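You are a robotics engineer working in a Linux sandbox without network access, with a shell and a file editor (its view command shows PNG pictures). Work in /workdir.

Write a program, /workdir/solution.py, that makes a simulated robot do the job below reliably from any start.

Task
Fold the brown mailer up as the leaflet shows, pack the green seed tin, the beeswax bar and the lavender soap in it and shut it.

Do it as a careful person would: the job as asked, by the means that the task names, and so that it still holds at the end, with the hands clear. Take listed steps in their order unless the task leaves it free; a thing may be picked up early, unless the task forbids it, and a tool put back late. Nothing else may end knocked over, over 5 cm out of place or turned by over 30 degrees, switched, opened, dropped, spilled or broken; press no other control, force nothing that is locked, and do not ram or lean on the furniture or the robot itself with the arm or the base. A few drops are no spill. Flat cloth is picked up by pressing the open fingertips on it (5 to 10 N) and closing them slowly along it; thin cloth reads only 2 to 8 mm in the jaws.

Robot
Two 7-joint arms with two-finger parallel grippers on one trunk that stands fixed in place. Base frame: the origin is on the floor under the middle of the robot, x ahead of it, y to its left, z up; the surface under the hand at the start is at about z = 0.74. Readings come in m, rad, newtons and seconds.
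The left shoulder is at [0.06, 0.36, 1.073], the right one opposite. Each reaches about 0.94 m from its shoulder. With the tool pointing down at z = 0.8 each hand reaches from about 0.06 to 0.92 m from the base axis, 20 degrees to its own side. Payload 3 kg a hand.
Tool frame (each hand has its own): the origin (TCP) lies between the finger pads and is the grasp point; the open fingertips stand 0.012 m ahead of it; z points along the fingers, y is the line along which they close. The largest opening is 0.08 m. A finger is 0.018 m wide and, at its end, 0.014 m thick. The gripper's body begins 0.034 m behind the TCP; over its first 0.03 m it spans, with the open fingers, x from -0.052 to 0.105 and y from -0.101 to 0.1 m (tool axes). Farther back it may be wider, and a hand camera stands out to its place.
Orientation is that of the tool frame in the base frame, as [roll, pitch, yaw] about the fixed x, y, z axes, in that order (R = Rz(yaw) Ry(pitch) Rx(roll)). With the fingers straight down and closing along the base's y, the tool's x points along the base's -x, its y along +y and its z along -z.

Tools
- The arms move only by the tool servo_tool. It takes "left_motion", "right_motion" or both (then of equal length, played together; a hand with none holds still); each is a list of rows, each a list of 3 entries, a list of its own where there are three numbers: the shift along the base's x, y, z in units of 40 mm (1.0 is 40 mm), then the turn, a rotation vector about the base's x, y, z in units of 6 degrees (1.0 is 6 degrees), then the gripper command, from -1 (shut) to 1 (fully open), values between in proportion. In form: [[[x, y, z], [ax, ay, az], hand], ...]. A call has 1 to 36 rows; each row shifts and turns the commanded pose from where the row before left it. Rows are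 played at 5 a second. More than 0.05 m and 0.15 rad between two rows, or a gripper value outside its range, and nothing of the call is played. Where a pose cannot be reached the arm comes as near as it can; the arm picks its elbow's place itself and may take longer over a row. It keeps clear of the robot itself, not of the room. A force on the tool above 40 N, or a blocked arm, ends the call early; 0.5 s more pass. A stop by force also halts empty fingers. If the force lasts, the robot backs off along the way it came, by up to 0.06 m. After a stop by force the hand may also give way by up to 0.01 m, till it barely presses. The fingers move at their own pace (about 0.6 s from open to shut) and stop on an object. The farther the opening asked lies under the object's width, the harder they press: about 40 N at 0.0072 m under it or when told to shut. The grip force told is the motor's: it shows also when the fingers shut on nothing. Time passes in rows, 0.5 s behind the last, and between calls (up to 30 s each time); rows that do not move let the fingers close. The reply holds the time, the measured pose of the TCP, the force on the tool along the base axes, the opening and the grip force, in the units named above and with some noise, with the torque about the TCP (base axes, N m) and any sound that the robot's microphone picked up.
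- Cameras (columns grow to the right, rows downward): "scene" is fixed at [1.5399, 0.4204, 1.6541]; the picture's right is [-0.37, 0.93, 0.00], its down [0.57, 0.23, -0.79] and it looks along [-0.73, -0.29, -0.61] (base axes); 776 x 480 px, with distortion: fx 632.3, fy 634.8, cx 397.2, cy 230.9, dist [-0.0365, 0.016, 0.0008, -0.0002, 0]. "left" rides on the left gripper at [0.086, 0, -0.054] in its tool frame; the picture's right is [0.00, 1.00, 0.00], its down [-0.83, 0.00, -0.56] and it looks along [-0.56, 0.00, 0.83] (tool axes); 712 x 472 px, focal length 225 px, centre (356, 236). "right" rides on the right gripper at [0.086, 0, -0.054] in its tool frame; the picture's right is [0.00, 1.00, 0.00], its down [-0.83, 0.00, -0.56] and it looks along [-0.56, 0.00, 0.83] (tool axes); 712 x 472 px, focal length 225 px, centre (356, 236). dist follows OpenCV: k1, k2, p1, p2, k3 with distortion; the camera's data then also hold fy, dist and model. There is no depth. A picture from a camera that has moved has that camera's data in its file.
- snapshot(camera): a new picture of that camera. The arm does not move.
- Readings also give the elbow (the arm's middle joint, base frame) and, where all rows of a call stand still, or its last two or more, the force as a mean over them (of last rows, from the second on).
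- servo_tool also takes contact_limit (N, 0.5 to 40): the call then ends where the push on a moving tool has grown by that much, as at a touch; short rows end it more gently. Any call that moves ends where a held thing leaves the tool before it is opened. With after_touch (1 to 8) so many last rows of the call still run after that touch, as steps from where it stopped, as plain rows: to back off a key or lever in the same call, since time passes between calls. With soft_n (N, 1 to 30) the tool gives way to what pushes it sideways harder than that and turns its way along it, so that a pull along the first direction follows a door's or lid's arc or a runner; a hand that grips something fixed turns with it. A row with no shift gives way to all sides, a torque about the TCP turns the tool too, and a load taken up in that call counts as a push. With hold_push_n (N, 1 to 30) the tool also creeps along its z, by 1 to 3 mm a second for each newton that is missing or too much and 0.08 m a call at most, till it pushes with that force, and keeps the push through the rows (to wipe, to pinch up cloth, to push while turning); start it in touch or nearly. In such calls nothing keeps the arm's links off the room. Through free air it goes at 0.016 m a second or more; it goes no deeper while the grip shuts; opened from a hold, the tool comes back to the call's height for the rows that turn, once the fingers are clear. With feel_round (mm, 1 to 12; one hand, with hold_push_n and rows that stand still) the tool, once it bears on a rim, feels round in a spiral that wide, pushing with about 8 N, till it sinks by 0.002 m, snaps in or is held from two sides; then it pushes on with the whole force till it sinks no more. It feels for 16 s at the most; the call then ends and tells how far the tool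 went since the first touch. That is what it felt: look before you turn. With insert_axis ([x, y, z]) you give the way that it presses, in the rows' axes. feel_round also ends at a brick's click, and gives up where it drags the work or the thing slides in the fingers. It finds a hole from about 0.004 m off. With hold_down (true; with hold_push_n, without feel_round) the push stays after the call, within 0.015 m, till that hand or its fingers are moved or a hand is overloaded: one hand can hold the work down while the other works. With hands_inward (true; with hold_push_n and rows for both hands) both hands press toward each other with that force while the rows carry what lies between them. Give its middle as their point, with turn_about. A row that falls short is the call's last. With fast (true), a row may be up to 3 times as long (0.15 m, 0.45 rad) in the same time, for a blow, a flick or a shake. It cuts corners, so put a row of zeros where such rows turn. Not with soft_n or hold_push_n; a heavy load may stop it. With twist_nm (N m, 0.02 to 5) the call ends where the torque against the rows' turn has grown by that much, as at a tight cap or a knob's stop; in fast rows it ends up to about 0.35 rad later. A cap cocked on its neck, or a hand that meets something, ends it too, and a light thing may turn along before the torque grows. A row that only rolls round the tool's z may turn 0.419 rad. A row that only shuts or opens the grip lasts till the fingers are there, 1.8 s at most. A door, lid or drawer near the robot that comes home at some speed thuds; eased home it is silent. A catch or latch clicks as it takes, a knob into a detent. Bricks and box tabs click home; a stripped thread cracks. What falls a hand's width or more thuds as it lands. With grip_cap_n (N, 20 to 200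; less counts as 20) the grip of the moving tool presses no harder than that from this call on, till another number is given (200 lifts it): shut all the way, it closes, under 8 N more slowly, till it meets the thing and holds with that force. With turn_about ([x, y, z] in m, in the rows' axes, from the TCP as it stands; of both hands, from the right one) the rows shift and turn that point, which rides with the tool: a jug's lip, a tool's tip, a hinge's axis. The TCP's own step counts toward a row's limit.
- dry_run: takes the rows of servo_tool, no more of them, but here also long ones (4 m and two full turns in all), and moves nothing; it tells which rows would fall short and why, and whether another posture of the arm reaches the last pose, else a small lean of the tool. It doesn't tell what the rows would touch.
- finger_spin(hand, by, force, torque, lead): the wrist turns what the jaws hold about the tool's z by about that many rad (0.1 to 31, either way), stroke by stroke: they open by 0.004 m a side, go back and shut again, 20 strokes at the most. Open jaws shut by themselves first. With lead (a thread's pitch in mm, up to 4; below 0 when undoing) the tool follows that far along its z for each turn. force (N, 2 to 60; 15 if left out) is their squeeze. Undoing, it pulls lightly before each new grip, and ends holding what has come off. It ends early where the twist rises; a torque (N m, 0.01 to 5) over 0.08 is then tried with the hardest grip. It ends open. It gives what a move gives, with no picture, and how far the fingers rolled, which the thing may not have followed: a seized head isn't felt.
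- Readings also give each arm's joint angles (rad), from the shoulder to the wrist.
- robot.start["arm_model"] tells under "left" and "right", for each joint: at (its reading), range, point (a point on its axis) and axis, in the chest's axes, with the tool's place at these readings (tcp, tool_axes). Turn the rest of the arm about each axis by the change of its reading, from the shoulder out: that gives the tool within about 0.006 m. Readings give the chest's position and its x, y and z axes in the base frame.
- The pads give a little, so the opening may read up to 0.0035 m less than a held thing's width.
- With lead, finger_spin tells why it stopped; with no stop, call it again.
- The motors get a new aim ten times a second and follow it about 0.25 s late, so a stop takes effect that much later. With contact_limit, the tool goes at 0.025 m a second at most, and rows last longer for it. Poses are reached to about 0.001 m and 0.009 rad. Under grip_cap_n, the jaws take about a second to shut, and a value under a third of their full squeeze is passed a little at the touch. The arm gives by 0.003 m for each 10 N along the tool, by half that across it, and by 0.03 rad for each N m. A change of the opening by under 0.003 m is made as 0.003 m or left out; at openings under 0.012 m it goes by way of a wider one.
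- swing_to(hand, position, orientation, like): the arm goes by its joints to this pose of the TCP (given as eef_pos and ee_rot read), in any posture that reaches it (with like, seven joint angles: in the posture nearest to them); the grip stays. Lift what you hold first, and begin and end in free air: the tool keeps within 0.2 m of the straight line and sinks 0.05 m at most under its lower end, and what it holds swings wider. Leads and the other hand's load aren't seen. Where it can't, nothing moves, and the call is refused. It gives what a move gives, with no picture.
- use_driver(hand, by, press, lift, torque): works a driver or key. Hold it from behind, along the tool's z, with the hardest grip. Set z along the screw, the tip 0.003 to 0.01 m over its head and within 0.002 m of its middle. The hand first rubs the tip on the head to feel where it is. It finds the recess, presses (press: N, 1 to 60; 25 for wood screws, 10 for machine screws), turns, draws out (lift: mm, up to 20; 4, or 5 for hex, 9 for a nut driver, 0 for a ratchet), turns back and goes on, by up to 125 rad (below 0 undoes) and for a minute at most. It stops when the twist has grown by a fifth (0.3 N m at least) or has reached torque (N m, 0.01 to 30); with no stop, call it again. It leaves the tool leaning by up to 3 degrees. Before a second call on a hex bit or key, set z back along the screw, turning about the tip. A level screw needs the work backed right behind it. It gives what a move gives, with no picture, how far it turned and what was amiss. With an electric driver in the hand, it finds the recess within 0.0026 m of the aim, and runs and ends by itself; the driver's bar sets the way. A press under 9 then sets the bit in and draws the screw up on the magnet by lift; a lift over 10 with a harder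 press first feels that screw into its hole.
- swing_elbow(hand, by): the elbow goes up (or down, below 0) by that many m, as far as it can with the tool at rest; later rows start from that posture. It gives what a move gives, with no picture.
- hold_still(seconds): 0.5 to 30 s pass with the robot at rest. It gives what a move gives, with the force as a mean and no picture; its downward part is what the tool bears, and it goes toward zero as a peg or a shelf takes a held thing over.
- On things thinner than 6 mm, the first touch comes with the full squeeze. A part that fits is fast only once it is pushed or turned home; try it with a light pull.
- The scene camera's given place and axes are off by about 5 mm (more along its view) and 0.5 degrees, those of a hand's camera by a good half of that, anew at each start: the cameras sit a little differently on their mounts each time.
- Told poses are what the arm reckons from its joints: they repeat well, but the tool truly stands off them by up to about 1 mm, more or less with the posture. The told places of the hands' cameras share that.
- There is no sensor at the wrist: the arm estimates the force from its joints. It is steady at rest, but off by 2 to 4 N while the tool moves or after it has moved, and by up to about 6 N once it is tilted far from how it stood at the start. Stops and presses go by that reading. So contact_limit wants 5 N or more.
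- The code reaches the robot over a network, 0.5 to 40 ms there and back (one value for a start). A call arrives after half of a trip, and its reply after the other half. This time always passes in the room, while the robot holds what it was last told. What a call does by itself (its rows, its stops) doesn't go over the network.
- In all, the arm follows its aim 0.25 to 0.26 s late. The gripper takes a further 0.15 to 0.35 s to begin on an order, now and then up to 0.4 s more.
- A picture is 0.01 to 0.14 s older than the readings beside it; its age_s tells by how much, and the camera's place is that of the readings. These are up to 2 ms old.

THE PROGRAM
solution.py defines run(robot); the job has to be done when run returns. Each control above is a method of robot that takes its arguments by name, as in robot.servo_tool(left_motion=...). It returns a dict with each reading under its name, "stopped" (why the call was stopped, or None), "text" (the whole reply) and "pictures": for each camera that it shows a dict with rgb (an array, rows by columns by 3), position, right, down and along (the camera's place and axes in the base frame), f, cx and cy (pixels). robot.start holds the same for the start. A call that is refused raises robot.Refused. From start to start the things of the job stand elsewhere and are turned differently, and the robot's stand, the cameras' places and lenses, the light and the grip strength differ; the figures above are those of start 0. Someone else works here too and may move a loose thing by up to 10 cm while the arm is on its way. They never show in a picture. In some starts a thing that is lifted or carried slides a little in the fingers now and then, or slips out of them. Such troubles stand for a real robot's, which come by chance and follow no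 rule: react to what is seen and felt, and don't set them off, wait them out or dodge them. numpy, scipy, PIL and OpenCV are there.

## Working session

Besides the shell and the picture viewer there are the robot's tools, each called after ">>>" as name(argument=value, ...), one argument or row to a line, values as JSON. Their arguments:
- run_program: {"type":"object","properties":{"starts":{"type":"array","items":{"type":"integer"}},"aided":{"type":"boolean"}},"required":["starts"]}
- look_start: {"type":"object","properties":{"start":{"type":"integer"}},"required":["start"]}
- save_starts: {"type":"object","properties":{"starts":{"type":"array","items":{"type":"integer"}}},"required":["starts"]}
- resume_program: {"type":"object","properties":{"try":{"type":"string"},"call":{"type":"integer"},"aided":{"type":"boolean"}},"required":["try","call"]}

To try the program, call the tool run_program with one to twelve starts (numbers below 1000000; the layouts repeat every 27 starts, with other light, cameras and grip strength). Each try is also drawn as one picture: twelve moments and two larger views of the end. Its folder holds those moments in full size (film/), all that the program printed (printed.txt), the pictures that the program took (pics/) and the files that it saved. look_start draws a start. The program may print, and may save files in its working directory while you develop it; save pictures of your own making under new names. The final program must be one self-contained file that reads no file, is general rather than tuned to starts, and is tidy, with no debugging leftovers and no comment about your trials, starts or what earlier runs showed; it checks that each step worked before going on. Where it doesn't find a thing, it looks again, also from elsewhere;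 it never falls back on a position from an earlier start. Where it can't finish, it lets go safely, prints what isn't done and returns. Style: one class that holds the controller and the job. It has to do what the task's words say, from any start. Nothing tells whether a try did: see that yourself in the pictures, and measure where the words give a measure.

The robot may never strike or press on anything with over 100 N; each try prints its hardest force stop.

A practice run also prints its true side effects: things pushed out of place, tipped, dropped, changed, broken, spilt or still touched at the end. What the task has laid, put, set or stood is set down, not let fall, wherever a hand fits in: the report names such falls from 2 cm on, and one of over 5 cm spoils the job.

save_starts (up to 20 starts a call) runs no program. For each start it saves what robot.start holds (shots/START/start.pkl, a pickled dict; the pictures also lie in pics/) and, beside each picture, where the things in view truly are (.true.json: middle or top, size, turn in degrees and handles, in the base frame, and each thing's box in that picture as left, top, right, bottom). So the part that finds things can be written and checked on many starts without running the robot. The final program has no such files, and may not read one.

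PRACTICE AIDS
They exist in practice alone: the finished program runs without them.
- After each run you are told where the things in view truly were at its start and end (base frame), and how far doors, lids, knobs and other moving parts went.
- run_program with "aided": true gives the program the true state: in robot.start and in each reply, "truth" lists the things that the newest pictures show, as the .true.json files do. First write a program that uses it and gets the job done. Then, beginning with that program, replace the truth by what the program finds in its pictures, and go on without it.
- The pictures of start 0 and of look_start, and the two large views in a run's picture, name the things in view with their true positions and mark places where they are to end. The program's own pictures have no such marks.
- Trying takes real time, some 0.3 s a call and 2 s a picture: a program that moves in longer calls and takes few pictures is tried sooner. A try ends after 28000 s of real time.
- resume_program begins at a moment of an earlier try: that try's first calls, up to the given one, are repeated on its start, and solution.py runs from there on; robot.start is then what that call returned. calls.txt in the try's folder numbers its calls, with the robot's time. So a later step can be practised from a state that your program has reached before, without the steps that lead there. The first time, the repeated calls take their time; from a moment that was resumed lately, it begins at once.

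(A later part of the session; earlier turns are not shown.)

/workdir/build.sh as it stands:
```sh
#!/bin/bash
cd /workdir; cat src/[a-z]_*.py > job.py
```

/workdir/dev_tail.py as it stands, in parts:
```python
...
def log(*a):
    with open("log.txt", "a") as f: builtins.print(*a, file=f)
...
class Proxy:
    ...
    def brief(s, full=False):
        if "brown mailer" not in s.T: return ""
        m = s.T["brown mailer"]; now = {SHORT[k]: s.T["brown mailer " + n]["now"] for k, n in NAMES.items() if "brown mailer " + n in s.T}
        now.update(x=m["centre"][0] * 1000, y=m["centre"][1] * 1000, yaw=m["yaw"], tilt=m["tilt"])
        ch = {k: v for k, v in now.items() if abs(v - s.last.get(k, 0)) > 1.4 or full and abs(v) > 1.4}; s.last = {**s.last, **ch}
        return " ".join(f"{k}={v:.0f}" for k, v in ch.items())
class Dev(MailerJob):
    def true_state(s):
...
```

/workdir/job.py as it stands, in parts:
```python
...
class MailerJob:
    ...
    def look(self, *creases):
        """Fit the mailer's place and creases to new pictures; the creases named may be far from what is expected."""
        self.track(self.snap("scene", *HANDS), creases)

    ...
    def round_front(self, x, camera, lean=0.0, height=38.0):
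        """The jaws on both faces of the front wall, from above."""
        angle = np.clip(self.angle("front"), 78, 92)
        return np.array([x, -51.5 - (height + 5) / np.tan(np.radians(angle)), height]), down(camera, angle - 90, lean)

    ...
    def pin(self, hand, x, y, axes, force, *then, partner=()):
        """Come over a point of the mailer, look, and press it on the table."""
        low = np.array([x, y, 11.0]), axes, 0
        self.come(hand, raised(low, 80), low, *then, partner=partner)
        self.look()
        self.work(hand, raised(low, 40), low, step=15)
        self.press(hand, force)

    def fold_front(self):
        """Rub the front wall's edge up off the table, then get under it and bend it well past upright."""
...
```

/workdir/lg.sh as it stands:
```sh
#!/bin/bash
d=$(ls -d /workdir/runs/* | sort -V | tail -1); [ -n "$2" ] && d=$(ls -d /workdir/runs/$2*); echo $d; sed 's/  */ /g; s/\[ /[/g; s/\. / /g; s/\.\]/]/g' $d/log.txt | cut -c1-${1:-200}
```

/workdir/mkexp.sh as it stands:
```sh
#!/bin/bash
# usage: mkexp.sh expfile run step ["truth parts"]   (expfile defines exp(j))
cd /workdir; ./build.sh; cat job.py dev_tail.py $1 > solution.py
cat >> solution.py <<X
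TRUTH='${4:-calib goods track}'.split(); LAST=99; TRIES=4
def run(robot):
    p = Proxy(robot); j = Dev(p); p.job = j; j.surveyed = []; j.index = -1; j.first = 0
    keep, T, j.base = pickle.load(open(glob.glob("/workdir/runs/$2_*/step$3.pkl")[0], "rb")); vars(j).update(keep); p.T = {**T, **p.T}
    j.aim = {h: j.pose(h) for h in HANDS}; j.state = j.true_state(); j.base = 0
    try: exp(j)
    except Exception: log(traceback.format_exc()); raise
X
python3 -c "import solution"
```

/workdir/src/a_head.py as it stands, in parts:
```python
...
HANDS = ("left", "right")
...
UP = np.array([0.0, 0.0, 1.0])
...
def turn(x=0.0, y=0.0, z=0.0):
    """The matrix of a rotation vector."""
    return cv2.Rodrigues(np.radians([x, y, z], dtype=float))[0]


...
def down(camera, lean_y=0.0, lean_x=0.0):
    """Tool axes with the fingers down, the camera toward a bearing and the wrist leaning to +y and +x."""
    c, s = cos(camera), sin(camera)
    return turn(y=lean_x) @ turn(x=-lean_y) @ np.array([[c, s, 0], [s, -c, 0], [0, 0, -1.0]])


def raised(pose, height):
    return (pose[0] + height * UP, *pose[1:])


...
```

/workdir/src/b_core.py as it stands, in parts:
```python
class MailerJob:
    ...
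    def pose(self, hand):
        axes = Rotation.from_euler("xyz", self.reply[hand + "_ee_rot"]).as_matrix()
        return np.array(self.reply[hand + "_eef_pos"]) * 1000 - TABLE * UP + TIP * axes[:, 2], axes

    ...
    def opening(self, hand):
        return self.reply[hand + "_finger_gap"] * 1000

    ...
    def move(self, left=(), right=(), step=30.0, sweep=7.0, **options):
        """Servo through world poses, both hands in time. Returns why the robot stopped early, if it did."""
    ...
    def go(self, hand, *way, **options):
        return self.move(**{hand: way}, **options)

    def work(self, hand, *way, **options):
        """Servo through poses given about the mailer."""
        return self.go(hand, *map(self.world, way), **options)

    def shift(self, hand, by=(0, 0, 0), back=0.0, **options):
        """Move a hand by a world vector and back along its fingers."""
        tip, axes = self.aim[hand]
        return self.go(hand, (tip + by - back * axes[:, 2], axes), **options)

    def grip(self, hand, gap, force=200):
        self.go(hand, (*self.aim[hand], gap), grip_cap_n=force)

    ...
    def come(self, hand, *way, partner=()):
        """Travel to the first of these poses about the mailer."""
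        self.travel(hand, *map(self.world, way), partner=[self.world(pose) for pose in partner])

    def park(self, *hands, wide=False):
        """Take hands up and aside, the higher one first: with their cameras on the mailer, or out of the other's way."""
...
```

```bash
cd /workdir; ./lg.sh | grep -v "travel\|LOOK" | sed 's/^ [0-9]* [0-9]*s//; s/<fold_front:[0-9]*//' | awk '/^TRY/{t=1} t{gsub(/ e\[[^]]*\]/,""); sub(/l \[[^|]*\|/,"")} {print}' | cut -c1-170
```

```text
/workdir/runs/065_start14
 l [-65.7 83.5 77 ] e[-1.3 -1.2 -5.7] F[0.5 0.1 -0.5] g0.0 fw=3 x=570 y=-47 yaw=5 
 pin:1104 l [-24.8 12.5 11.6] e[0.2 0.5 0.6] F[0.1 0.9 0.5] g0.0 
 press:411<pin:1105 l [-24.5 12.1 5.2] e[0.5 0.1 7 ] F[-5.6 4.2 16.7] g0.0 
 press:411<pin:1105 l [-24.5 12.1 5.2] e[0.5 0.1 7.3] F[-6 4.2 17.1] g0.0 
RUB 57.5
 l [-24.7 12.6 5.2] e[0.6 0.1 7.3] F[-5.7 4.5 17.6] g0.0 | r [30 -129.3 0 ] e[0 0.2 -0.8] F[-1.4 1.2 0.8] g0.0 
 l [-24.7 12.5 5.2] e[0.6 -0 7.3] F[-5.5 4.3 16.9] g0.0 | r [30.1 -123.5 0.1] e[0.1 -2.5 -0.6] F[-1.3 -4.4 1.5] g0.0 
 l [-24.6 12.6 5.4] e[0.7 0 7.5] F[-5.5 4.3 17.4] g0.0 | r [30.1 -121.4 14.5] e[0.1 -2.2 -1.6] F[-1.9 -3.3 -2.6] g0.0 fw=15 
 l [-24.6 12.6 5.2] e[0.7 0 7.3] F[-4.8 3.8 16.9] g0.0 | r [30.1 -133.7 7.5] e[0.1 -0.5 -0 ] F[-2.7 0.7 1.3] g0.0 fw=2 
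RUB 56.5
 l [-25 12.5 5.2] e[0.7 -0.1 7.3] F[-4.6 3.5 17.1] g0.0 | r [29.9 -129.7 0.3] e[-0.1 -0.2 -0.5] F[-2.4 1.3 2.3] g0.0 
 l [-24.9 12.7 5.2] e[0.9 0.1 7.3] F[-4.6 4.5 16.9] g0.0 | r [30.9 -123.2 0.2] e[0.9 -3.2 -0.5] F[-1.3 -4.5 1.2] g0.0 
 l [-24.8 12.7 5.3] e[0.9 0.1 7.4] F[-4.8 4.6 17.2] g0.0 | r [30.8 -121 14.6] e[0.8 -2.8 -1.2] F[1.7 -1.9 -4.5] g0.0 fw=15 
 l [-24.8 12.7 5.2] e[1 0.1 7.3] F[-4.7 4.7 16.7] g0.0 | r [30.2 -133.6 7.9] e[0.2 -0.4 0.4] F[-0.9 2 0 ] g0.0 fw=2 
RUB 55.5
 l [-24.8 12.4 5.2] e[1 0.1 7.3] F[-3.9 4.1 16 ] g0.0 | r [30.2 -129.8 0.8] e[0.2 -0.3 0 ] F[-1.9 0.6 1.5] g0.0 
 l [-24.5 12.4 5.2] e[1.2 0.2 7.3] F[-4.2 4.6 16.8] g0.0 | r [30.9 -123 0.9] e[0.9 -4 0.2] F[-2.5 -4.8 2.6] g0.0 
 l [-24.5 12.6 5.2] e[1.2 0.4 7.3] F[-4.6 5.1 17 ] g0.0 | r [31.3 -120.3 14.1] e[1.3 -3.1 -1.5] F[2.2 -4 -2.6] g0.0 fw=15 
 l [-24.5 12.6 5.2] e[1.2 0.4 7.3] F[-4.2 5.2 17 ] g0.0 | r [30.6 -133.5 8.2] e[0.6 -0.2 0.7] F[-1 1.5 -0.1] g0.0 fw=2 
RUB 53.5
 l [-24.7 12.1 5.2] e[1.2 0.4 7.3] F[-4.4 4.9 17 ] g0.0 | r [30.2 -130.3 0.5] e[0.2 -0.8 -0.3] F[-1.3 2.1 1.3] g0.0 
 l [-24.7 12.8 5.4] e[1.3 1.1 7.5] F[-5.3 6.9 16.5] g0.2 | r [32 -121.7 1.4] e[2 -4.7 0.7] F[1.4 -6.1 0.9] g0.0 y=-45 
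 l [-24.6 12.9 5.4] e[1.3 1.1 7.5] F[-5.4 7.2 16.7] g0.2 | r [32 -119.5 14 ] e[2 -4.1 -1 ] F[3.6 -5.9 -3.4] g0.0 fw=15 
 l [-24.6 12.8 5.4] e[1.4 1.1 7.5] F[-5.2 7.4 17 ] g0.2 | r [31.2 -133.3 8 ] e[1.2 -0 0.5] F[-1.8 1.8 1 ] g0.0 fw=2 
RUB 51.5
 l [-24.6 11.8 5.4] e[1.4 1 7.5] F[-4.7 6.6 16.4] g0.2 | r [30.7 -129.9 1.1] e[0.7 -0.4 0.3] F[-1.4 1.1 0.7] g0.0 
 l [-24.7 12.6 5.2] e[1.2 1.8 7.3] F[-5.4 7.3 16.2] g0.2 | r [32 -121.7 0.6] e[2 -6.7 -0.1] F[1 -9.4 0.7] g0.0 y=-43 
 l [-24.6 12.7 5.2] e[1.3 1.9 7.3] F[-5.3 7.3 16.1] g0.2 | r [32.4 -118.4 13.9] e[2.4 -5 -0.6] F[0.6 -7.3 -3.3] g0.0 fw=16 
 l [-24.3 12.3 5.2] e[1.6 1.5 7.3] F[-2.7 5.6 15.9] g0.2 | r [31.7 -134 8.1] e[1.7 -0.7 0.6] F[-0 0.7 1.3] g0.0 fw=2 
RUB 49.5
 l [-24.8 11.4 5.2] e[1.6 1.3 7.3] F[-2.6 5.3 15.9] g0.2 | r [31.1 -130.8 1.2] e[1.1 -1.3 0.4] F[-0.9 1.7 1.4] g0.0 
 l [-24.7 12.2 5.2] e[1.7 2.2 7.3] F[-3 8.2 16.4] g0.2 | r [32 -120.6 0.8] e[2 -7.6 0.2] F[2.3 -10.2 -0.4] g0.0 yaw=7 
 l [-24.9 12.4 5.2] e[1.5 2.4 7.3] F[-3.7 9.2 14.6] g0.2 | r [32.3 -117.4 12.8] e[2.3 -5.9 -1.1] F[1.3 -5.7 -2.7] g0.0 fw=15 y=-41 
 l [-24.6 11.6 5.2] e[1.7 1.6 7.3] F[-1.3 6.6 13.8] g0.2 | r [31.2 -135 7.7] e[1.2 -1.7 0.2] F[-1.4 0.8 0.3] g0.0 fw=3 
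 lift_off:417 l [-24.6 11.5 5.2] e[1.7 1.5 7.3] F[-0.7 6 12.8] g0.2 | r [30.4 -135.3 69.7] e[0.4 -2.1 -0.3] F[-1.7 0.2 -0.3] g0.0 
 lift_off:417 l [-26.3 10.4 80 ] e[0 0.4 0 ] F[0.2 0.3 -0.8] g0.0 
 pin:1104 l [-24 12.2 11.9] e[1 0.2 0.9] F[-1.6 2.6 0.4] g0.0 
 press:411<pin:1105 l [-24.7 12.2 5.2] e[0.3 0.2 7 ] F[-2.9 4.7 18.7] g0.0 
 press:411<pin:1105 l [-24.7 12.2 5.2] e[0.3 0.2 7.3] F[-2.8 4.9 18.5] g0.0 
 fold_front:1119 l [-24.7 12.2 5.2] e[0.3 0.2 7.3] F[-2.8 4.5 18.8] g0.0 | r [29.7 -129.9 0.6] e[-0.3 -0.4 -0.2] F[-0.3 0.8 1.5] g0.0 
 fold_front:1120 l [-24 13.2 5.3] e[1 1.2 7.5] F[-3 5.2 18.2] g0.0 | r [31.3 -114.7 24.6] e[1.3 -3.3 -0.9] F[1.9 -5 -4.5] g0.0 fw=27 x=572 
 wait:404 l [-24 13.2 5.3] e[1 1.2 7.5] F[-2.9 5.1 18.4] g0.0 | r [31.3 -114.6 24.8] e[1.3 -3.1 -0.7] F[1.7 -4.9 -3.9] g0.0 
 fold_front:1122 l [-24 13.1 5.3] e[1 1.1 7.5] F[-2.3 4.5 17.7] g0.0 | r [30 -133.6 52.7] e[-0 -0.9 0.3] F[-0.2 -0.7 -0.9] g0.0 fw=11 
 fold_front:1129 l [-23.9 12.9 5.4] e[1.1 0.9 7.5] F[-2.9 4.6 18.6] g0.0 | r [29.9 -131.7 1.1] e[-0.1 -0.2 -0.8] F[-2.9 -0.6 2.5] g0.0 
 fold_front:1130 l [-23.2 13 5.1] e[1.8 1 7.3] F[-3.1 4.9 14.7] g0.2 | r [30.8 -28.1 29.8] e[0.8 0.1 1.2] F[-2.1 -1.2 4.6] g0.0 fw=133 y=-39 yaw=9 
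 wait:404 l [-23.2 13 5.1] e[1.8 1 7.3] F[-2.7 4.7 14.4] g0.2 | r [30.8 -28 29.6] e[0.8 0.2 1 ] F[-1.6 -0.9 4.2] g0.0 
 fold_front:1132 l [-23.1 12.9 5.1] e[1.9 0.9 7.3] F[-2.6 4.8 13.9] g0.2 | r [30.1 -107.1 73.3] e[0.1 -0.2 -1.3] F[-0.7 3.4 0.2] g0.0 fw=78 
 lift_off:417 l [-24.7 11.6 80.9] e[0.3 -0.4 0.9] F[1.4 1.6 -1 ] g0.0 
 pin:1104 l [-65.2 83.9 12 ] e[-0.2 -0.1 1 ] F[-0.8 1.2 1.8] g0.0 
 press:411<pin:1105 l [-65.6 84.1 5.1] e[-0.6 0.1 6.6] F[-3.5 3.1 16.7] g0.0 
 press:411<pin:1105 l [-65.6 84.1 5.1] e[-0.6 0.1 6.9] F[-3.4 3.3 16.4] g0.0 
TRY 34 200
  r [59.8 -54 35.2] F[-1.5 0.5 2.2] g60.4 
 grip:401  r [59.6 -54.7 35.7] F[-0.5 -1.3 2 ] g2.9 fw=86 
  r [60.4 -54.2 35.7] F[1.6 0.1 4 ] g2.9 
 grip:401  r [60.1 -54.2 34.8] F[-0 1.7 2.3] g39.9 fw=78 bw=7 tilt=7 
  r [59.7 -57.2 80.3] F[-1.7 1.3 -0.1] g39.9 
TRY 24 200
  r [59.7 -53.6 25.4] F[-0.4 0.4 0.4] g59.9 
 grip:401  r [60 -53.1 25.8] F[0.1 -0.6 -0.1] g2.9 
  r [60.1 -53.8 28 ] F[-1.3 0.2 1.3] g2.9 low=2 x=574 
 grip:401  r [59.9 -53.9 27.7] F[-1.8 1.8 0.5] g39.9 
  r [60.1 -56.2 71.2] F[-0.6 0.8 -0.4] g39.9 
TRY 42 200
  r [60.2 -54.5 43.8] F[-0.3 0.7 1.2] g59.9 
 grip:401  r [59.8 -54.9 44.1] F[-0.8 0.8 1.1] g2.5 
  r [60.1 -55.1 44.1] F[-2.2 -0.6 0.6] g2.5 
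 grip:401  r [59.8 -54.1 43.4] F[-2.9 1.8 0.2] g39.1 fw=52 bw=10 tilt=10 
  r [60.4 -57.7 89.9] F[-1.6 0.3 -1.1] g39.5 fw=45 bw=14 tilt=14 
TRY 34 20
  r [60 -53.9 36 ] F[-2.5 0.2 1.4] g59.5 
 grip:401  r [60.7 -55.6 36.4] F[1.5 -2.6 1.6] g7.2 fw=56 
  r [60 -55.2 35.9] F[-1.1 -2.1 3 ] g5.3 fw=63 
 grip:401  r [60.5 -53.8 35.9] F[-1.3 -0.1 2.6] g40.3 fw=60 
  r [59.7 -57.4 80.7] F[-0.4 -0.2 0 ] g40.3 
TRY 24 20
  r [60.1 -53.1 26.2] F[-0.8 0 1.9] g60.2 bw=9 y=-41 tilt=9 
 grip:401  r [61.6 -56.2 26.9] F[2.5 -3.2 2.1] g9.1 fw=56 y=-39 
  r [61.4 -55.9 28.3] F[-0.6 -3.6 2.7] g8.6 bw=11 tilt=11 
 grip:401  r [61.2 -55.5 30 ] F[-1 -0.1 1.8] g40.5 
  r [59.9 -55.7 71.1] F[-2.7 -0.1 0.9] g40.5 
TRY 42 20
  r [60.4 -54.4 44.8] F[-2 -1.1 1.4] g60.4 
 grip:401  r [59.2 -52.8 43.9] F[-1.8 0.5 1.5] g2.9 fw=72 bw=13 tilt=13 
  r [60 -54 43.6] F[-3.7 -0.3 0.8] g2.9 
 grip:401  r [59.9 -54 43.7] F[-1.7 -0 0.6] g39.9 fw=60 
  r [60.3 -57.9 89.1] F[-1.9 -1.4 -0.3] g39.9 
TRY 30 200
  r [60.6 -53.4 32.5] F[-1 0.7 2.1] g59.9 
 grip:401  r [61.5 -55.7 33.1] F[0.8 -1.8 1.9] g7.6 fw=57 x=576 
  r [60.6 -55.5 33.5] F[-0.3 -2.7 3.2] g6.7 fw=60 
 grip:401  r [61.1 -53.2 32.6] F[-0.5 0.6 3.1] g39.5 
  r [59.8 -56.5 78.1] F[-1.5 -0.5 -1.3] g39.5 
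TRY 38 200
  r [60 -53.6 40.7] F[-0.3 0.7 0.3] g59.7 
 grip:401  r [59.2 -53 41.2] F[-2.2 2.6 1.1] g2.9 fw=73 
  r [60.2 -53.7 40.8] F[-3 0.6 0.8] g2.9 
 grip:401  r [60.1 -53.7 40.9] F[-1 0.8 0.2] g39.9 fw=60 
  r [60.9 -56.4 85.7] F[-1.3 -0.6 0.4] g39.9 
TRY 34 200
  r [60.7 -53 36.9] F[-0.9 -0.8 2.4] g59.9 
 grip:401  r [59.9 -52.4 37 ] F[-1.8 2 1.2] g2.9 fw=73 
  r [59.6 -53.3 36.9] F[-4.2 3 2.6] g2.9 y=-41 
 grip:401  r [60.3 -53 36.9] F[-2 3.1 1.9] g39.7 fw=60 
  r [60.5 -56.2 82 ] F[-2 0 0] g39.7 
TRY 20 200
  r [60.6 -52.1 23.1] F[-1.4 -2 1.8] g59.9 bw=8 tilt=8 
 grip:401  r [62.2 -55.7 24.1] F[1.2 -6.7 2.7] g9.7 fw=56 y=-38 
  r [61.6 -55.5 25.5] F[-0.5 -3.4 2.8] g9.3 bw=10 tilt=10 
 grip:401  r [61.6 -55.5 27.5] F[-0.8 0.7 0.7] g40.3 
  r [60 -55.5 67.9] F[-1.6 0.7 2.6] g40.3 
```

```bash
cd /workdir
cat > x1.py <<'E'
def exp(j):
    j.gap = {"left": 0, "right": 36}
    j.shift("left", 70 * UP, back=8); j.aim["left"] = j.pose("left"); j.park(*HANDS); j.look()
    j.fold_front()
    j.pin("left", -25, 12, down(90, 22), 12)
    j.come("right", (*raised(j.round_front(60, 0), 60), 36), j.round_front(60, 0))
    rng = np.random.default_rng(0)
    for method in "abcd":
        out = []
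        for i in range(18):
            j.state = j.true_state()
            h = rng.uniform(26, 44); tip = np.array([60, -51.5 - 50 / np.tan(np.radians(82)) + rng.uniform(-2, 2), h])
            j.work("right", (tip, down(rng.uniform(-3, 3), rng.uniform(-10, 2)), 36), step=12)
            if method in "cd": j.grip("right", 9)
            j.grip("right", 0, 20 if method in "bc" else 200); g = j.opening("right"); a = j.true_state()[3]
            j.grip("right", 24); b = j.true_state()[3]
            out.append(f"h{h:.0f} g{g:.1f} {a:.0f}>{b:.0f}")
            if abs(b - a) > 9 and abs(b - 78) > 9:
                j.shift("right", back=50, step=10); out[-1] += f" STUCK>{j.true_state()[3]:.0f}"; j.grip("right", 50)
        log("METHOD", method, "; ".join(out))
E
./mkexp.sh x1.py 062 04
```

```text
(no output)
```

>>> resume_program(
  try="062_start14",
  call=194,
  aided=true,
)

```text
start 14: the program crashed; ended at 408 s after 95 calls; force stops 1, the hardest at 40 N; side effects: swap box front is still touched; picture: runs/066_start14/film.png
truly, at the start (base frame, m): brown mailer middle [0.621, -0.043, 0.742], turned 172.0 degrees; green seed tin middle [0.871, 0.072, 0.748], turned 52.0 degrees; brown mailer inside top [0.621, -0.047, 0.743], turned 172.0 degrees; beeswax bar middle [0.893, -0.077, 0.748], turned 81.0 degrees; lavender soap middle [0.347, -0.061, 0.749], turned -107.0 degrees; mailer leaflet middle [0.632, -0.403, 0.873], turned 174.0 degrees; brown mailer front wall middle [0.633, 0.037, 0.742], turned to 0.0 degrees (shut 90.0, open 0.0); brown mailer right front ear middle [0.522, 0.052, 0.742], turned to -0.0 degrees (shut 90.0, open 0.0); brown mailer tuck flap middle [0.587, -0.275, 0.742], turned to -0.0 degrees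 (shut 90.0, open 0.0); brown mailer right lid wing middle [0.496, -0.186, 0.742], turned to 0.0 degrees (shut 90.0, open 0.0); brown mailer left front ear middle [0.744, 0.019, 0.742], turned to -0.0 degrees (shut 90.0, open 0.0); brown mailer lid middle [0.598, -0.201, 0.742], turned to 0.0 degrees (shut 90.0, open 0.0); brown mailer right back ear middle [0.499, -0.105, 0.741], turned to 0.0 degrees (shut 90.0, open 0.0); brown mailer back wall middle [0.61, -0.123, 0.741], turned to 0.0 degrees (shut 90.0, open 0.0); brown mailer left lid wing middle [0.7, -0.216, 0.742], turned to 0.0 degrees (shut 90.0, open 0.0); brown mailer right outer wall middle [0.5, -0.025, 0.742], turned to -0.0 degrees (shut 90.0, open 0.0)
truly, at the end (base frame, m): brown mailer middle [0.573, -0.066, 0.742], turned 4.0 degrees; green seed tin middle [0.315, 0.13, 0.748], turned -128.0 degrees; brown mailer inside top [0.572, -0.062, 0.743], turned 4.0 degrees; beeswax bar middle [0.3, -0.11, 0.748], turned 80.0 degrees; lavender soap middle [0.347, -0.185, 0.749], turned -107.0 degrees; brown mailer back wall middle [0.567, 0.015, 0.742], turned to 0.1 degrees (shut 90.0, open 0.0); brown mailer right front ear middle [0.689, -0.11, 0.769], turned to 0.1 degrees (shut 90.0, open 0.0); brown mailer front wall middle [0.576, -0.118, 0.77], turned to 88.0 degrees (shut 90.0, open 0.0); brown mailer right outer wall middle [0.695, -0.057, 0.742], turned to 0.1 degrees (shut 90.0, open 0.0); brown mailer left back ear middle [0.455, 0.005, 0.742], turned to 0.1 degrees (shut 90.0, open 0.0); brown mailer left outer wall middle [0.451, -0.074, 0.742], turned to 0.1 degrees (shut 90.0, open 0.0); brown mailer right wall top middle [0.727, -0.055, 0.742], turned to -0.0 degrees (shut 90.0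, open 0.0); brown mailer lid middle [0.562, 0.094, 0.742], turned to -0.0 degrees (shut 90.0, open 0.0); brown mailer left front ear middle [0.464, -0.126, 0.769], turned to 0.0 degrees (shut 90.0, open 0.0); brown mailer left wall top middle [0.418, -0.076, 0.742], turned to -0.0 degrees (shut 90.0, open 0.0); brown mailer right back ear middle [0.679, 0.021, 0.742], turned to 0.1 degrees (shut 90.0, open 0.0)
truly, parts that move: brown mailer front wall turns from 90 (shut) to 0 (open) degrees: 0 at the start, 0 to 133.3 on the way, 88 at the end; brown mailer right front ear turns from 90 (shut) to 0 (open) degrees: -0 at the start, -0 to 0.2 on the way, 0.1 at the end; brown mailer tuck flap turns from 90 (shut) to 0 (open) degrees: -0 at the start, -0.1 to -0 on the way, -0.1 at the end; brown mailer right lid wing turns from 90 (shut) to 0 (open) degrees: 0 at the start, 0 to 0 on the way, 0 at the end; brown mailer left front ear turns from 90 (shut) to 0 (open) degrees: -0 at the start, -0 to -0 on the way, 0 at the end; brown mailer lid turns from 90 (shut) to 0 (open) degrees: 0 at the start, 0 to 0 on the way, -0 at the end; brown mailer right back ear turns from 90 (shut) to 0 (open) degrees: 0 at the start, 0 to 0.1 on the way, 0.1 at the end; brown mailer back wall turns from 90 (shut) to 0 (open) degrees: 0 at the start, 0 to 0.2 on the way, 0.1 at the end
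Traceback (most recent call last):
  File "solution.py", line 1650, in run
    try: exp(j)
         ~~~^^^
  File "solution.py", line 1639, in exp
    j.grip("right", 0, 20 if method in "bc" else 200); g = j.opening("right"); a = j.true_state()[3]
    ~~~~~~^^^^^^^^^^^^^^^^^^^^^^^^^^^^^^^^^^^^^^^^^^^
  File "solution.py", line 401, in grip
    self.go(hand, (*self.aim[hand], gap), grip_cap_n=force)
    ~~~~~~~^^^^^^^^^^^^^^^^^^^^^^^^^^^^^^^^^^^^^^^^^^^^^^^^
  File "solution.py", line 389, in go
    return self.move(**{hand: way}, **options)
           ~~~~~~~~~^^^^^^^^^^^^^^^^^^^^^^^^^^
  File "solution.py", line 382, in move
    raise RuntimeError(stop)
RuntimeError: stopped in row 1 (left hand): the force on the tool passed its limit at 40 N (the readings are from after the stop); the commanded pose is now the measured one
```

```bash
cd /workdir; ./lg.sh 900 | grep "METHOD\|Error\|STOP"
```

```text
 95 408s grip:401 l [-25.7 27 5.7] e[1.7 0.4 4.8] F[-0.8 1.3 -0.2] g0.0 | r [60.1 -58.3 32.7] e[0.1 1.8 0.1] F[-0.8 -1.2 -0.2] g2.9 fw=88 y=-66 STOP stopped in row 1 (left hand): the force on the tool passed its limit at 40 N (the readings are from after the 
 raise RuntimeError(stop)
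RuntimeError: stopped in row 1 (left hand): the force on the tool passed its limit at 40 N (the readings are from after the stop); the commanded pose is now the measured one
```

```bash
cd /workdir; ./lg.sh 260 | tail -n 66 | head -52 | sed 's/^ [0-9]* //; s/grip:401//' | cut -c1-150
```

```text
347s  l [-25.1 13.4 5.4] e[1 1.7 4.5] F[-6.4 11.3 11.1] g0.0 | r [64.1 -61.4 45.8] e[4.1 -4.5 5.2] F[4.1 -11.6 9 ] g3.4 
348s  l [-25.1 13.4 5.4] e[1 1.7 4.5] F[-5.2 10.7 11.5] g0.0 | r [63.8 -61.7 45.2] e[3.8 -4.8 4.6] F[3.1 -12.5 8.8] g24.3 
349s l [-25.7 11.7 5.2] e[0.7 1.5 4.4] F[-3.5 9.1 11 ] g0.0 | r [61.9 -59.7 36.3] e[1.9 -2.9 0.5] F[2.2 -5.7 3 ] g36.5 
351s  l [-25.6 11.7 5.3] e[0.8 1.5 4.4] F[-3.6 8.9 10.8] g0.0 | r [61.4 -59.8 36.3] e[1.4 -3 0.5] F[1.5 -5.3 2.7] g3.0 
352s  l [-25.6 11.7 5.2] e[0.8 1.5 4.4] F[-3.7 8.9 11 ] g0.0 | r [61.7 -59.7 36.3] e[1.7 -2.9 0.5] F[2.4 -5.6 2.3] g23.9 
353s l [-25.6 11.8 5.2] e[0.8 1.5 4.3] F[-3.5 8.5 11.1] g0.0 | r [61.1 -62.7 40.3] e[1.1 -2.3 -1.1] F[1 -4.8 -1 ] g35.9 
355s  l [-25.1 11.6 5.4] e[1.4 1.4 4.5] F[-5 8 10] g0.4 | r [60.7 -62 40.9] e[0.7 -1.6 -0.5] F[1.8 -4.3 -0.2] g2.9 
356s  l [-25.1 11.6 5.2] e[1.3 1.3 4.3] F[-3.1 7.9 9.8] g0.4 | r [60.3 -63.1 41.1] e[0.3 -2.7 -0.3] F[1.3 -5.3 -0.6] g23.9 
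357s l [-23.9 14.4 5.5] e[2.5 2.5 4.6] F[-2.1 8.7 8.5] g0.2 | r [60.9 -61.6 42.9] e[0.9 -3.3 1.3] F[-0.9 -8 3.1] g35.9 
358s  l [-23.8 14.5 5.6] e[2.7 2.6 4.7] F[-0.6 10.1 8 ] g0.2 | r [60.7 -60.9 43.2] e[0.7 -2.5 1.6] F[-0.6 -6.5 3.5] g3.0 fw=79 x=574 
359s  l [-23.8 14.5 5.5] e[2.7 2.6 4.6] F[-0.8 9.5 8 ] g0.2 | r [61 -61.2 42.8] e[1 -2.9 1.2] F[-0.6 -8.4 3.9] g24.1 fw=78 
361s l [-25.2 14.1 5.4] e[2.7 2.7 4.5] F[1.2 11.3 8.2] g0.2 | r [64.2 -62.3 34.9] e[4.2 -2.3 8.4] F[0.5 -10.3 15.4] g36.1 
362s  l [-25.2 14.2 5.6] e[2.7 2.8 4.7] F[-1.3 12.1 8.1] g0.2 | r [64.5 -60.5 35.1] e[4.5 -0.5 8.6] F[0.4 -8.4 16.2] g4.2 
363s  l [-25.3 14.1 5.4] e[2.6 2.7 4.5] F[0.1 10.1 8.6] g0.2 | r [64 -62.7 34.3] e[4 -2.6 7.7] F[0.2 -11.2 15.4] g24.1 
364s l [-25.2 14.1 5.5] e[2.6 3 4.6] F[-2.4 10.7 8.6] g0.0 | r [64.6 -64.7 42.5] e[4.6 -5.7 5.4] F[5.9 -16 9.9] g36.1 
365s  l [-25.1 14.2 5.6] e[2.6 3.1 4.7] F[-3.3 11.1 8 ] g0.0 | r [64.7 -64.1 42.9] e[4.7 -5.1 5.8] F[5 -13.1 10.3] g5.1 
366s  l [-25.2 14.2 5.5] e[2.6 3 4.6] F[-3.3 10.3 7.3] g0.0 | r [64.7 -64.6 42.6] e[4.7 -5.6 5.5] F[4.8 -14.5 11.4] g24.1 
367s l [-25.4 13.8 5.6] e[2.4 2.9 4.7] F[-3.2 11.5 11.3] g0.0 | r [60.7 -62.1 37.4] e[0.7 -4.2 -1 ] F[0.4 -9.6 1.7] g36.3 
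368s  l [-24.9 14.2 5.6] e[2.9 3.3 4.7] F[-2.9 12 9.7] g0.2 | r [61.3 -61.5 38.5] e[1.3 -3.5 0.1] F[2.3 -8.3 2.6] g2.9 fw=84 y=-48 
370s  l [-24.8 14.2 5.5] e[2.9 3.3 4.6] F[-1.4 11.4 9.4] g0.2 | r [60.9 -61.7 38 ] e[0.9 -3.8 -0.4] F[0.5 -9.4 2 ] g23.9 fw=78 
371s l [-23.7 19.7 5.4] e[2.6 2.6 4.5] F[-0.1 8.6 11.9] g0.0 | r [61.3 -58.5 30.2] e[1.3 -0.8 1.8] F[0.4 -2.3 6.2] g35.9 
372s  l [-23.7 19.7 5.4] e[2.6 2.6 4.6] F[-1 8.5 12 ] g0.0 | r [61.7 -58 30.3] e[1.7 -0.4 1.9] F[0.8 -1.7 6.2] g2.9 fw=82 
374s  l [-24.1 18.7 5.4] e[2.2 1.6 4.5] F[0.7 5.9 10.4] g0.0 | r [60.9 -59.9 30.4] e[0.9 -2.3 2 ] F[-1 -0.4 1 ] g23.9 fw=78 y=-50 
376s l [-24.1 20.4 5.5] e[1.8 1.8 4.6] F[0.1 10 9.5] g0.0 | r [61.4 -59 34.8] e[1.4 -2.1 0 ] F[2.2 -3.9 -1.3] g35.9 x=572 
377s  l [-24.1 20.2 5.5] e[1.8 1.7 4.6] F[-0.4 10 8 ] g0.2 | r [61.1 -58.3 34.5] e[1.1 -1.4 -0.3] F[1.4 -2.3 0.5] g3.0 fw=82 
379s  l [-24 19.7 5.4] e[1.9 1.2 4.5] F[0.4 6.9 9.1] g0.2 | r [61.1 -59.6 34.3] e[1.1 -2.6 -0.5] F[0.3 -0.9 -0.2] g23.9 fw=78 y=-52 
380s l [-23 21.7 5.4] e[1.9 1.2 4.5] F[-0.1 7.3 8.7] g0.2 | r [59.9 -59.7 35.7] e[-0.1 -0.5 -0.6] F[0.8 -1.5 -0.8] g35.9 
381s  l [-22.7 21.6 5.5] e[2.2 1.1 4.6] F[0.4 3 9 ] g0.2 | r [60.2 -59 36.3] e[0.2 0.3 -0 ] F[0 0.2 0.6] g2.9 fw=83 y=-54 
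382s  l [-22.7 21.6 5.5] e[2.3 1.1 4.6] F[0 3.4 8.8] g0.2 | r [60.4 -59.4 36.8] e[0.4 -0.2 0.5] F[1.3 -0.7 1.1] g23.9 fw=78 
383s l [-22.2 24.2 5.4] e[2.4 1.4 4.6] F[1.7 5.2 7.6] g0.2 | r [61.5 -57.7 36.8] e[1.5 -0.8 3.8] F[-3.6 -6 9.5] g35.9 
385s  l [-22.3 24.5 5.5] e[2.3 1.8 4.7] F[1.4 8.4 8.9] g0.2 | r [60.4 -57.2 35.7] e[0.4 -0.2 2.7] F[-2.7 -3.8 6.6] g2.9 fw=85 
386s  l [-22.4 24.2 5.5] e[2.2 1.4 4.6] F[1.5 7.1 10.3] g0.2 | r [60.1 -58.4 35.6] e[0.1 -1.5 2.6] F[-1.8 -3.6 2.3] g23.9 fw=78 
388s l [-23.5 24.7 5.5] e[2 1.3 4.6] F[2.1 6.3 9.3] g0.2 | r [59.9 -56.8 28 ] e[-0.1 0.4 0.5] F[-1.2 0 1.9] g35.9 
389s  l [-24.1 24.4 5.5] e[1.4 1 4.6] F[0.3 5.9 8.5] g0.0 | r [59.9 -56.7 28.2] e[-0.1 0.5 0.7] F[-1 0.5 1 ] g3.0 fw=82 y=-56 
390s  l [-24 24.4 5.5] e[1.4 1 4.6] F[0.1 5.7 8.5] g0.0 | r [59.8 -56.7 28.3] e[-0.2 0.5 0.8] F[-1.1 0.1 0.9] g23.9 fw=78 
391s l [-23.7 25.2 5.5] e[1.4 1 4.6] F[0.2 5.9 8.5] g0.0 | r [60 -60.2 41.9] e[0 0.1 0.1] F[-1.9 1.3 -0.6] g35.9 
392s  l [-23.6 24.8 5.4] e[1.6 0.6 4.5] F[1 5.2 9.4] g0.0 | r [59.7 -59.6 42.2] e[-0.3 0.7 0.5] F[-3.1 2.2 0.2] g2.7 fw=81 
394s  l [-23.6 24.7 5.4] e[1.6 0.5 4.5] F[0.7 5.2 9.5] g0.0 | r [59.4 -59.4 41.5] e[-0.6 0.8 -0.2] F[-2.2 0.7 0.6] g23.8 fw=78 
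395s l [-23.4 24.6 5.4] e[1.6 0.5 4.5] F[0.6 5.1 9.3] g0.0 | r [60.1 -57 34.4] e[0.1 0.4 0.3] F[-2.3 0.4 1.4] g35.7 
396s  l [-23.4 24.6 5.4] e[1.6 0.5 4.5] F[0.7 5.4 9.3] g0.0 | r [60.1 -57.7 34.3] e[0.1 -0.4 0.2] F[-2.6 -2.2 1.4] g3.0 fw=81 
397s  l [-23.4 24.6 5.4] e[1.6 0.5 4.5] F[0.8 5.1 9.4] g0.0 | r [59.5 -56.6 34.6] e[-0.5 0.7 0.5] F[-2 0.3 0.3] g23.9 fw=78 
398s l [-23.3 25 5.4] e[1.7 0.8 4.5] F[0.7 4.1 9 ] g0.0 | r [60.4 -59.6 34 ] e[0.4 0.1 0.7] F[-0.9 -1.8 1.9] g35.9 
400s  l [-23.3 24.9 5.4] e[1.6 0.7 4.5] F[-0.5 2.1 8.9] g0.2 | r [59.8 -58.8 34.2] e[-0.2 1 0.9] F[-1.6 -0.7 2.9] g2.9 fw=86 y=-58 yaw=5 
401s  l [-23.3 24.9 5.4] e[1.6 0.7 4.5] F[-0.3 1.6 9.2] g0.2 | r [59.9 -60.3 33.7] e[-0.1 -0.6 0.4] F[-0.4 -2 1.3] g23.9 fw=78 
402s l [-24.5 26.4 5.3] e[1.7 0.8 4.4] F[1.4 3.9 9.6] g0.2 | r [61.1 -58.5 34.2] e[1.1 -0.7 2.8] F[-2.2 -5 6.5] g35.9 
403s  l [-24.2 26.6 5.5] e[2 1 4.6] F[-0.7 5.2 9.6] g0.4 | r [60.8 -57.2 34.6] e[0.8 0.7 3.2] F[-3.3 -2.6 7.3] g3.0 fw=87 x=574 
406s  l [-24.4 26.1 5.5] e[1.8 0.5 4.6] F[0.8 3.7 10.4] g0.2 | r [60.1 -58.5 34.9] e[0.1 -0.7 3.5] F[-0.3 -2.8 0.5] g23.9 fw=78 y=-60 yaw=3 
407s l [-25.7 27.2 5.5] e[1.8 0.6 4.6] F[1.8 3.5 10.4] g0.2 | r [60.4 -58.6 32.6] e[0.4 1.5 0 ] F[-1 -0.5 -1.2] g35.9 
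408s  l [-25.7 27 5.7] e[1.7 0.4 4.8] F[-0.8 1.3 -0.2] g0.0 | r [60.1 -58.3 32.7] e[0.1 1.8 0.1] F[-0.8 -1.2 -0.2] g2.9 fw=88 y=-66 STOP stopped in ro
Traceback (most recent call last):
 File "solution.py", line 1650, in run
 try: exp(j)
```

```bash
cd /workdir
cat > x1.py <<'E'
def exp(j):
    j.gap = {"left": 0, "right": 36}
    j.shift("left", 70 * UP, back=8); j.aim["left"] = j.pose("left"); j.park(*HANDS); j.look()
    j.fold_front()
    j.come("right", (*raised(j.round_front(60, 0), 60), 36), j.round_front(60, 0))
    rng = np.random.default_rng(0)
    def cycle(force=None):
        j.grip("right", 0, force or 200); g = j.opening("right"); a = j.true_state()
        j.grip("right", 30); b = j.true_state()
        return g, (b[:2] - a[:2]) @ turn(z=j.yaw)[:2, 1]
    k = 0
    for h, force in ((35, 200), (44, 200), (24, 200), (35, 20), (44, 20), (24, 20)):
        out = []
        for i in range(30):
            j.state = j.true_state()
            tip = np.array([60, -51.5 - 50 / np.tan(np.radians(84)) + rng.uniform(-2, 2), h + rng.uniform(-1.5, 1.5)])
            j.work("right", (tip, down(rng.uniform(-1, 1), rng.uniform(-5, -3)), 36), step=12)
            g, d = cycle(force)
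            out.append(f"{g:.1f}")
            if abs(d) > 5:
                out[-1] += f" STUCK({d:.0f}"
                for tries in range(5):
                    how = ("again", "down", "twist", "lean", "slide")[k % 5]; k += 1
                    tip, axes = j.aim["right"]
                    if how == "again": j.grip("right", 0, 20); j.grip("right", 30)
                    if how == "down": j.go("right", (tip - 6 * UP, axes), (tip, axes), step=4)
                    if how == "twist": j.go("right", (tip, turn(z=20) @ axes), (tip, axes), sweep=8.5)
                    if how == "lean": j.go("right", (tip, turn(y=-15) @ axes), (tip, axes), sweep=4)
                    if how == "slide": j.go("right", (tip + (30, 0, 0), axes), (tip, axes), step=30)
                    a = j.true_state(); j.grip("right", 46); d = (j.true_state()[:2] - a[:2]) @ turn(z=j.yaw)[:2, 1]; j.grip("right", 30)
                    out[-1] += f" {how}:{d:.0f}"
                    if abs(d) < 3: break
                out[-1] += ")"
        log("METHOD", h, force, " ".join(out), j.robot.brief(True))
E
./mkexp.sh x1.py 062 04
```

```text
(no output)
```

>>> resume_program(
  try="062_start14",
  call=194,
  aided=true,
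)

```text
start 14: the program ran to its end; ended at 1048 s after 579 calls; force stops 0; side effects: none; picture: runs/067_start14/film.png
truly, at the start (base frame, m): brown mailer middle [0.621, -0.043, 0.742], turned 172.0 degrees; green seed tin middle [0.871, 0.072, 0.748], turned 52.0 degrees; brown mailer inside top [0.621, -0.047, 0.743], turned 172.0 degrees; beeswax bar middle [0.893, -0.077, 0.748], turned 81.0 degrees; lavender soap middle [0.347, -0.061, 0.749], turned -107.0 degrees; mailer leaflet middle [0.632, -0.403, 0.873], turned 174.0 degrees; brown mailer front wall middle [0.633, 0.037, 0.742], turned to 0.0 degrees (shut 90.0, open 0.0); brown mailer right front ear middle [0.522, 0.052, 0.742], turned to -0.0 degrees (shut 90.0, open 0.0); brown mailer tuck flap middle [0.587, -0.275, 0.742], turned to -0.0 degrees (shut 90.0, open 0.0); brown mailer right lid wing middle [0.496, -0.186, 0.742], turned to 0.0 degrees (shut 90.0, open 0.0); brown mailer left front ear middle [0.744, 0.019, 0.742], turned to -0.0 degrees (shut 90.0, open 0.0); brown mailer lid middle [0.598, -0.201, 0.742], turned to 0.0 degrees (shut 90.0, open 0.0); brown mailer right back ear middle [0.499, -0.105, 0.741], turned to 0.0 degrees (shut 90.0, open 0.0); brown mailer back wall middle [0.61, -0.123, 0.741], turned to 0.0 degrees (shut 90.0, open 0.0); brown mailer left lid wing middle [0.7, -0.216, 0.742], turned to 0.0 degrees (shut 90.0, open 0.0); brown mailer right outer wall middle [0.5, -0.025, 0.742], turned to -0.0 degrees (shut 90.0, open 0.0)
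truly, at the end (base frame, m): brown mailer middle [0.73, -0.298, 0.742], turned 32.0 degrees; green seed tin middle [0.315, 0.13, 0.748], turned -128.0 degrees; brown mailer inside top [0.728, -0.295, 0.743], turned 32.0 degrees; beeswax bar middle [0.3, -0.11, 0.748], turned 80.0 degrees; lavender soap middle [0.34, -0.197, 0.749], turned -120.0 degrees; brown mailer right front ear middle [0.856, -0.286, 0.768], turned to 0.1 degrees (shut 90.0, open 0.0); brown mailer front wall middle [0.761, -0.347, 0.77], turned to 77.3 degrees (shut 90.0, open 0.0); brown mailer right outer wall middle [0.834, -0.232, 0.742], turned to 0.0 degrees (shut 90.0, open 0.0); brown mailer right wall top middle [0.861, -0.215, 0.742], turned to -0.0 degrees (shut 90.0, open 0.0); brown mailer right inner wall middle [0.888, -0.198, 0.742], turned to 0.0 degrees (shut 90.0, open 0.0); brown mailer right back ear middle [0.783, -0.171, 0.742], turned to 0.3 degrees (shut 90.0, open 0.0); brown mailer back wall middle [0.687, -0.23, 0.742], turned to -0.0 degrees (shut 90.0, open 0.0); brown mailer left front ear middle [0.666, -0.407, 0.768], turned to -0.0 degrees (shut 90.0, open 0.0); brown mailer left outer wall middle [0.627, -0.363, 0.742], turned to 0.0 degrees (shut 90.0, open 0.0); brown mailer left back ear middle [0.593, -0.291, 0.742], turned to 0.1 degrees (shut 90.0, open 0.0); brown mailer right lid wing middle [0.732, -0.108, 0.742], turned to 0.3 degrees (shut 90.0, open 0.0)
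truly, parts that move: brown mailer front wall turns from 90 (shut) to 0 (open) degrees: 0 at the start, 0 to 132.7 on the way, 77.3 at the end; brown mailer right front ear turns from 90 (shut) to 0 (open) degrees: -0 at the start, -0 to 0.2 on the way, 0.1 at the end; brown mailer tuck flap turns from 90 (shut) to 0 (open) degrees: -0 at the start, -0.1 to -0 on the way, -0.1 at the end; brown mailer right lid wing turns from 90 (shut) to 0 (open) degrees: 0 at the start, 0 to 0.3 on the way, 0.3 at the end; brown mailer left front ear turns from 90 (shut) to 0 (open) degrees: -0 at the start, -0 to -0 on the way, -0 at the end; brown mailer lid turns from 90 (shut) to 0 (open) degrees: 0 at the start, 0 to 0 on the way, 0 at the end; brown mailer right back ear turns from 90 (shut) to 0 (open) degrees: 0 at the start, 0 to 0.4 on the way, 0.3 at the end; brown mailer back wall turns from 90 (shut) to 0 (open) degrees: 0 at the start, -0.1 to 0.2 on the way, -0 at the end
```

```bash
cd /workdir; ./lg.sh 900 | grep "METHOD\|Error\|STOP"
```

```text
METHOD 35 200 2.9 2.9 2.9 2.9 2.9 2.9 2.9 2.9 2.9 2.9 2.9 2.9 2.9 2.9 2.9 2.9 2.9 2.9 2.9 2.9 2.9 2.9 2.9 2.9 2.9 2.9 2.9 2.9 2.9 2.9 fw=77 x=580 y=-113 yaw=19
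METHOD 44 200 2.7 2.7 2.7 2.7 2.7 2.7 2.7 2.7 2.7 2.7 2.7 2.7 2.7 2.7 2.7 2.7 2.7 2.7 2.7 2.7 2.7 2.7 2.7 2.7 2.7 2.7 2.7 2.7 2.7 2.7 fw=77 x=598 y=-140 yaw=27
METHOD 24 200 2.9 2.9 2.9 2.9 2.9 2.9 2.9 2.9 2.9 2.9 2.9 2.9 2.9 2.9 2.9 2.9 2.9 2.9 2.9 2.9 2.9 2.9 2.9 2.9 2.9 2.9 2.9 2.9 2.9 2.9 fw=77 x=635 y=-205 yaw=31
METHOD 35 20 2.9 2.9 2.9 2.9 2.9 2.9 2.9 2.9 2.9 2.9 2.9 2.9 2.9 2.9 2.9 2.9 2.9 2.9 2.9 2.9 STUCK(13 again:0) 2.9 2.9 2.9 2.9 2.9 2.9 2.9 2.9 2.9 2.9 fw=77 x=671 y=-247 yaw=34
METHOD 44 20 2.7 2.7 2.7 2.7 2.7 2.9 2.7 2.7 2.9 2.7 2.7 2.7 2.7 2.9 2.7 2.7 2.9 2.7 2.7 2.7 2.7 2.7 2.7 2.7 2.7 2.7 2.7 2.7 2.7 2.7 fw=77 x=691 y=-249 yaw=35
METHOD 24 20 2.9 2.9 2.9 2.9 2.9 2.9 2.9 2.9 2.9 2.9 2.9 2.9 2.9 2.9 2.9 2.9 2.9 2.9 2.9 2.9 2.9 2.9 2.9 2.9 2.9 2.9 2.9 2.9 2.9 2.9 fw=77 x=730 y=-298 yaw=32
```

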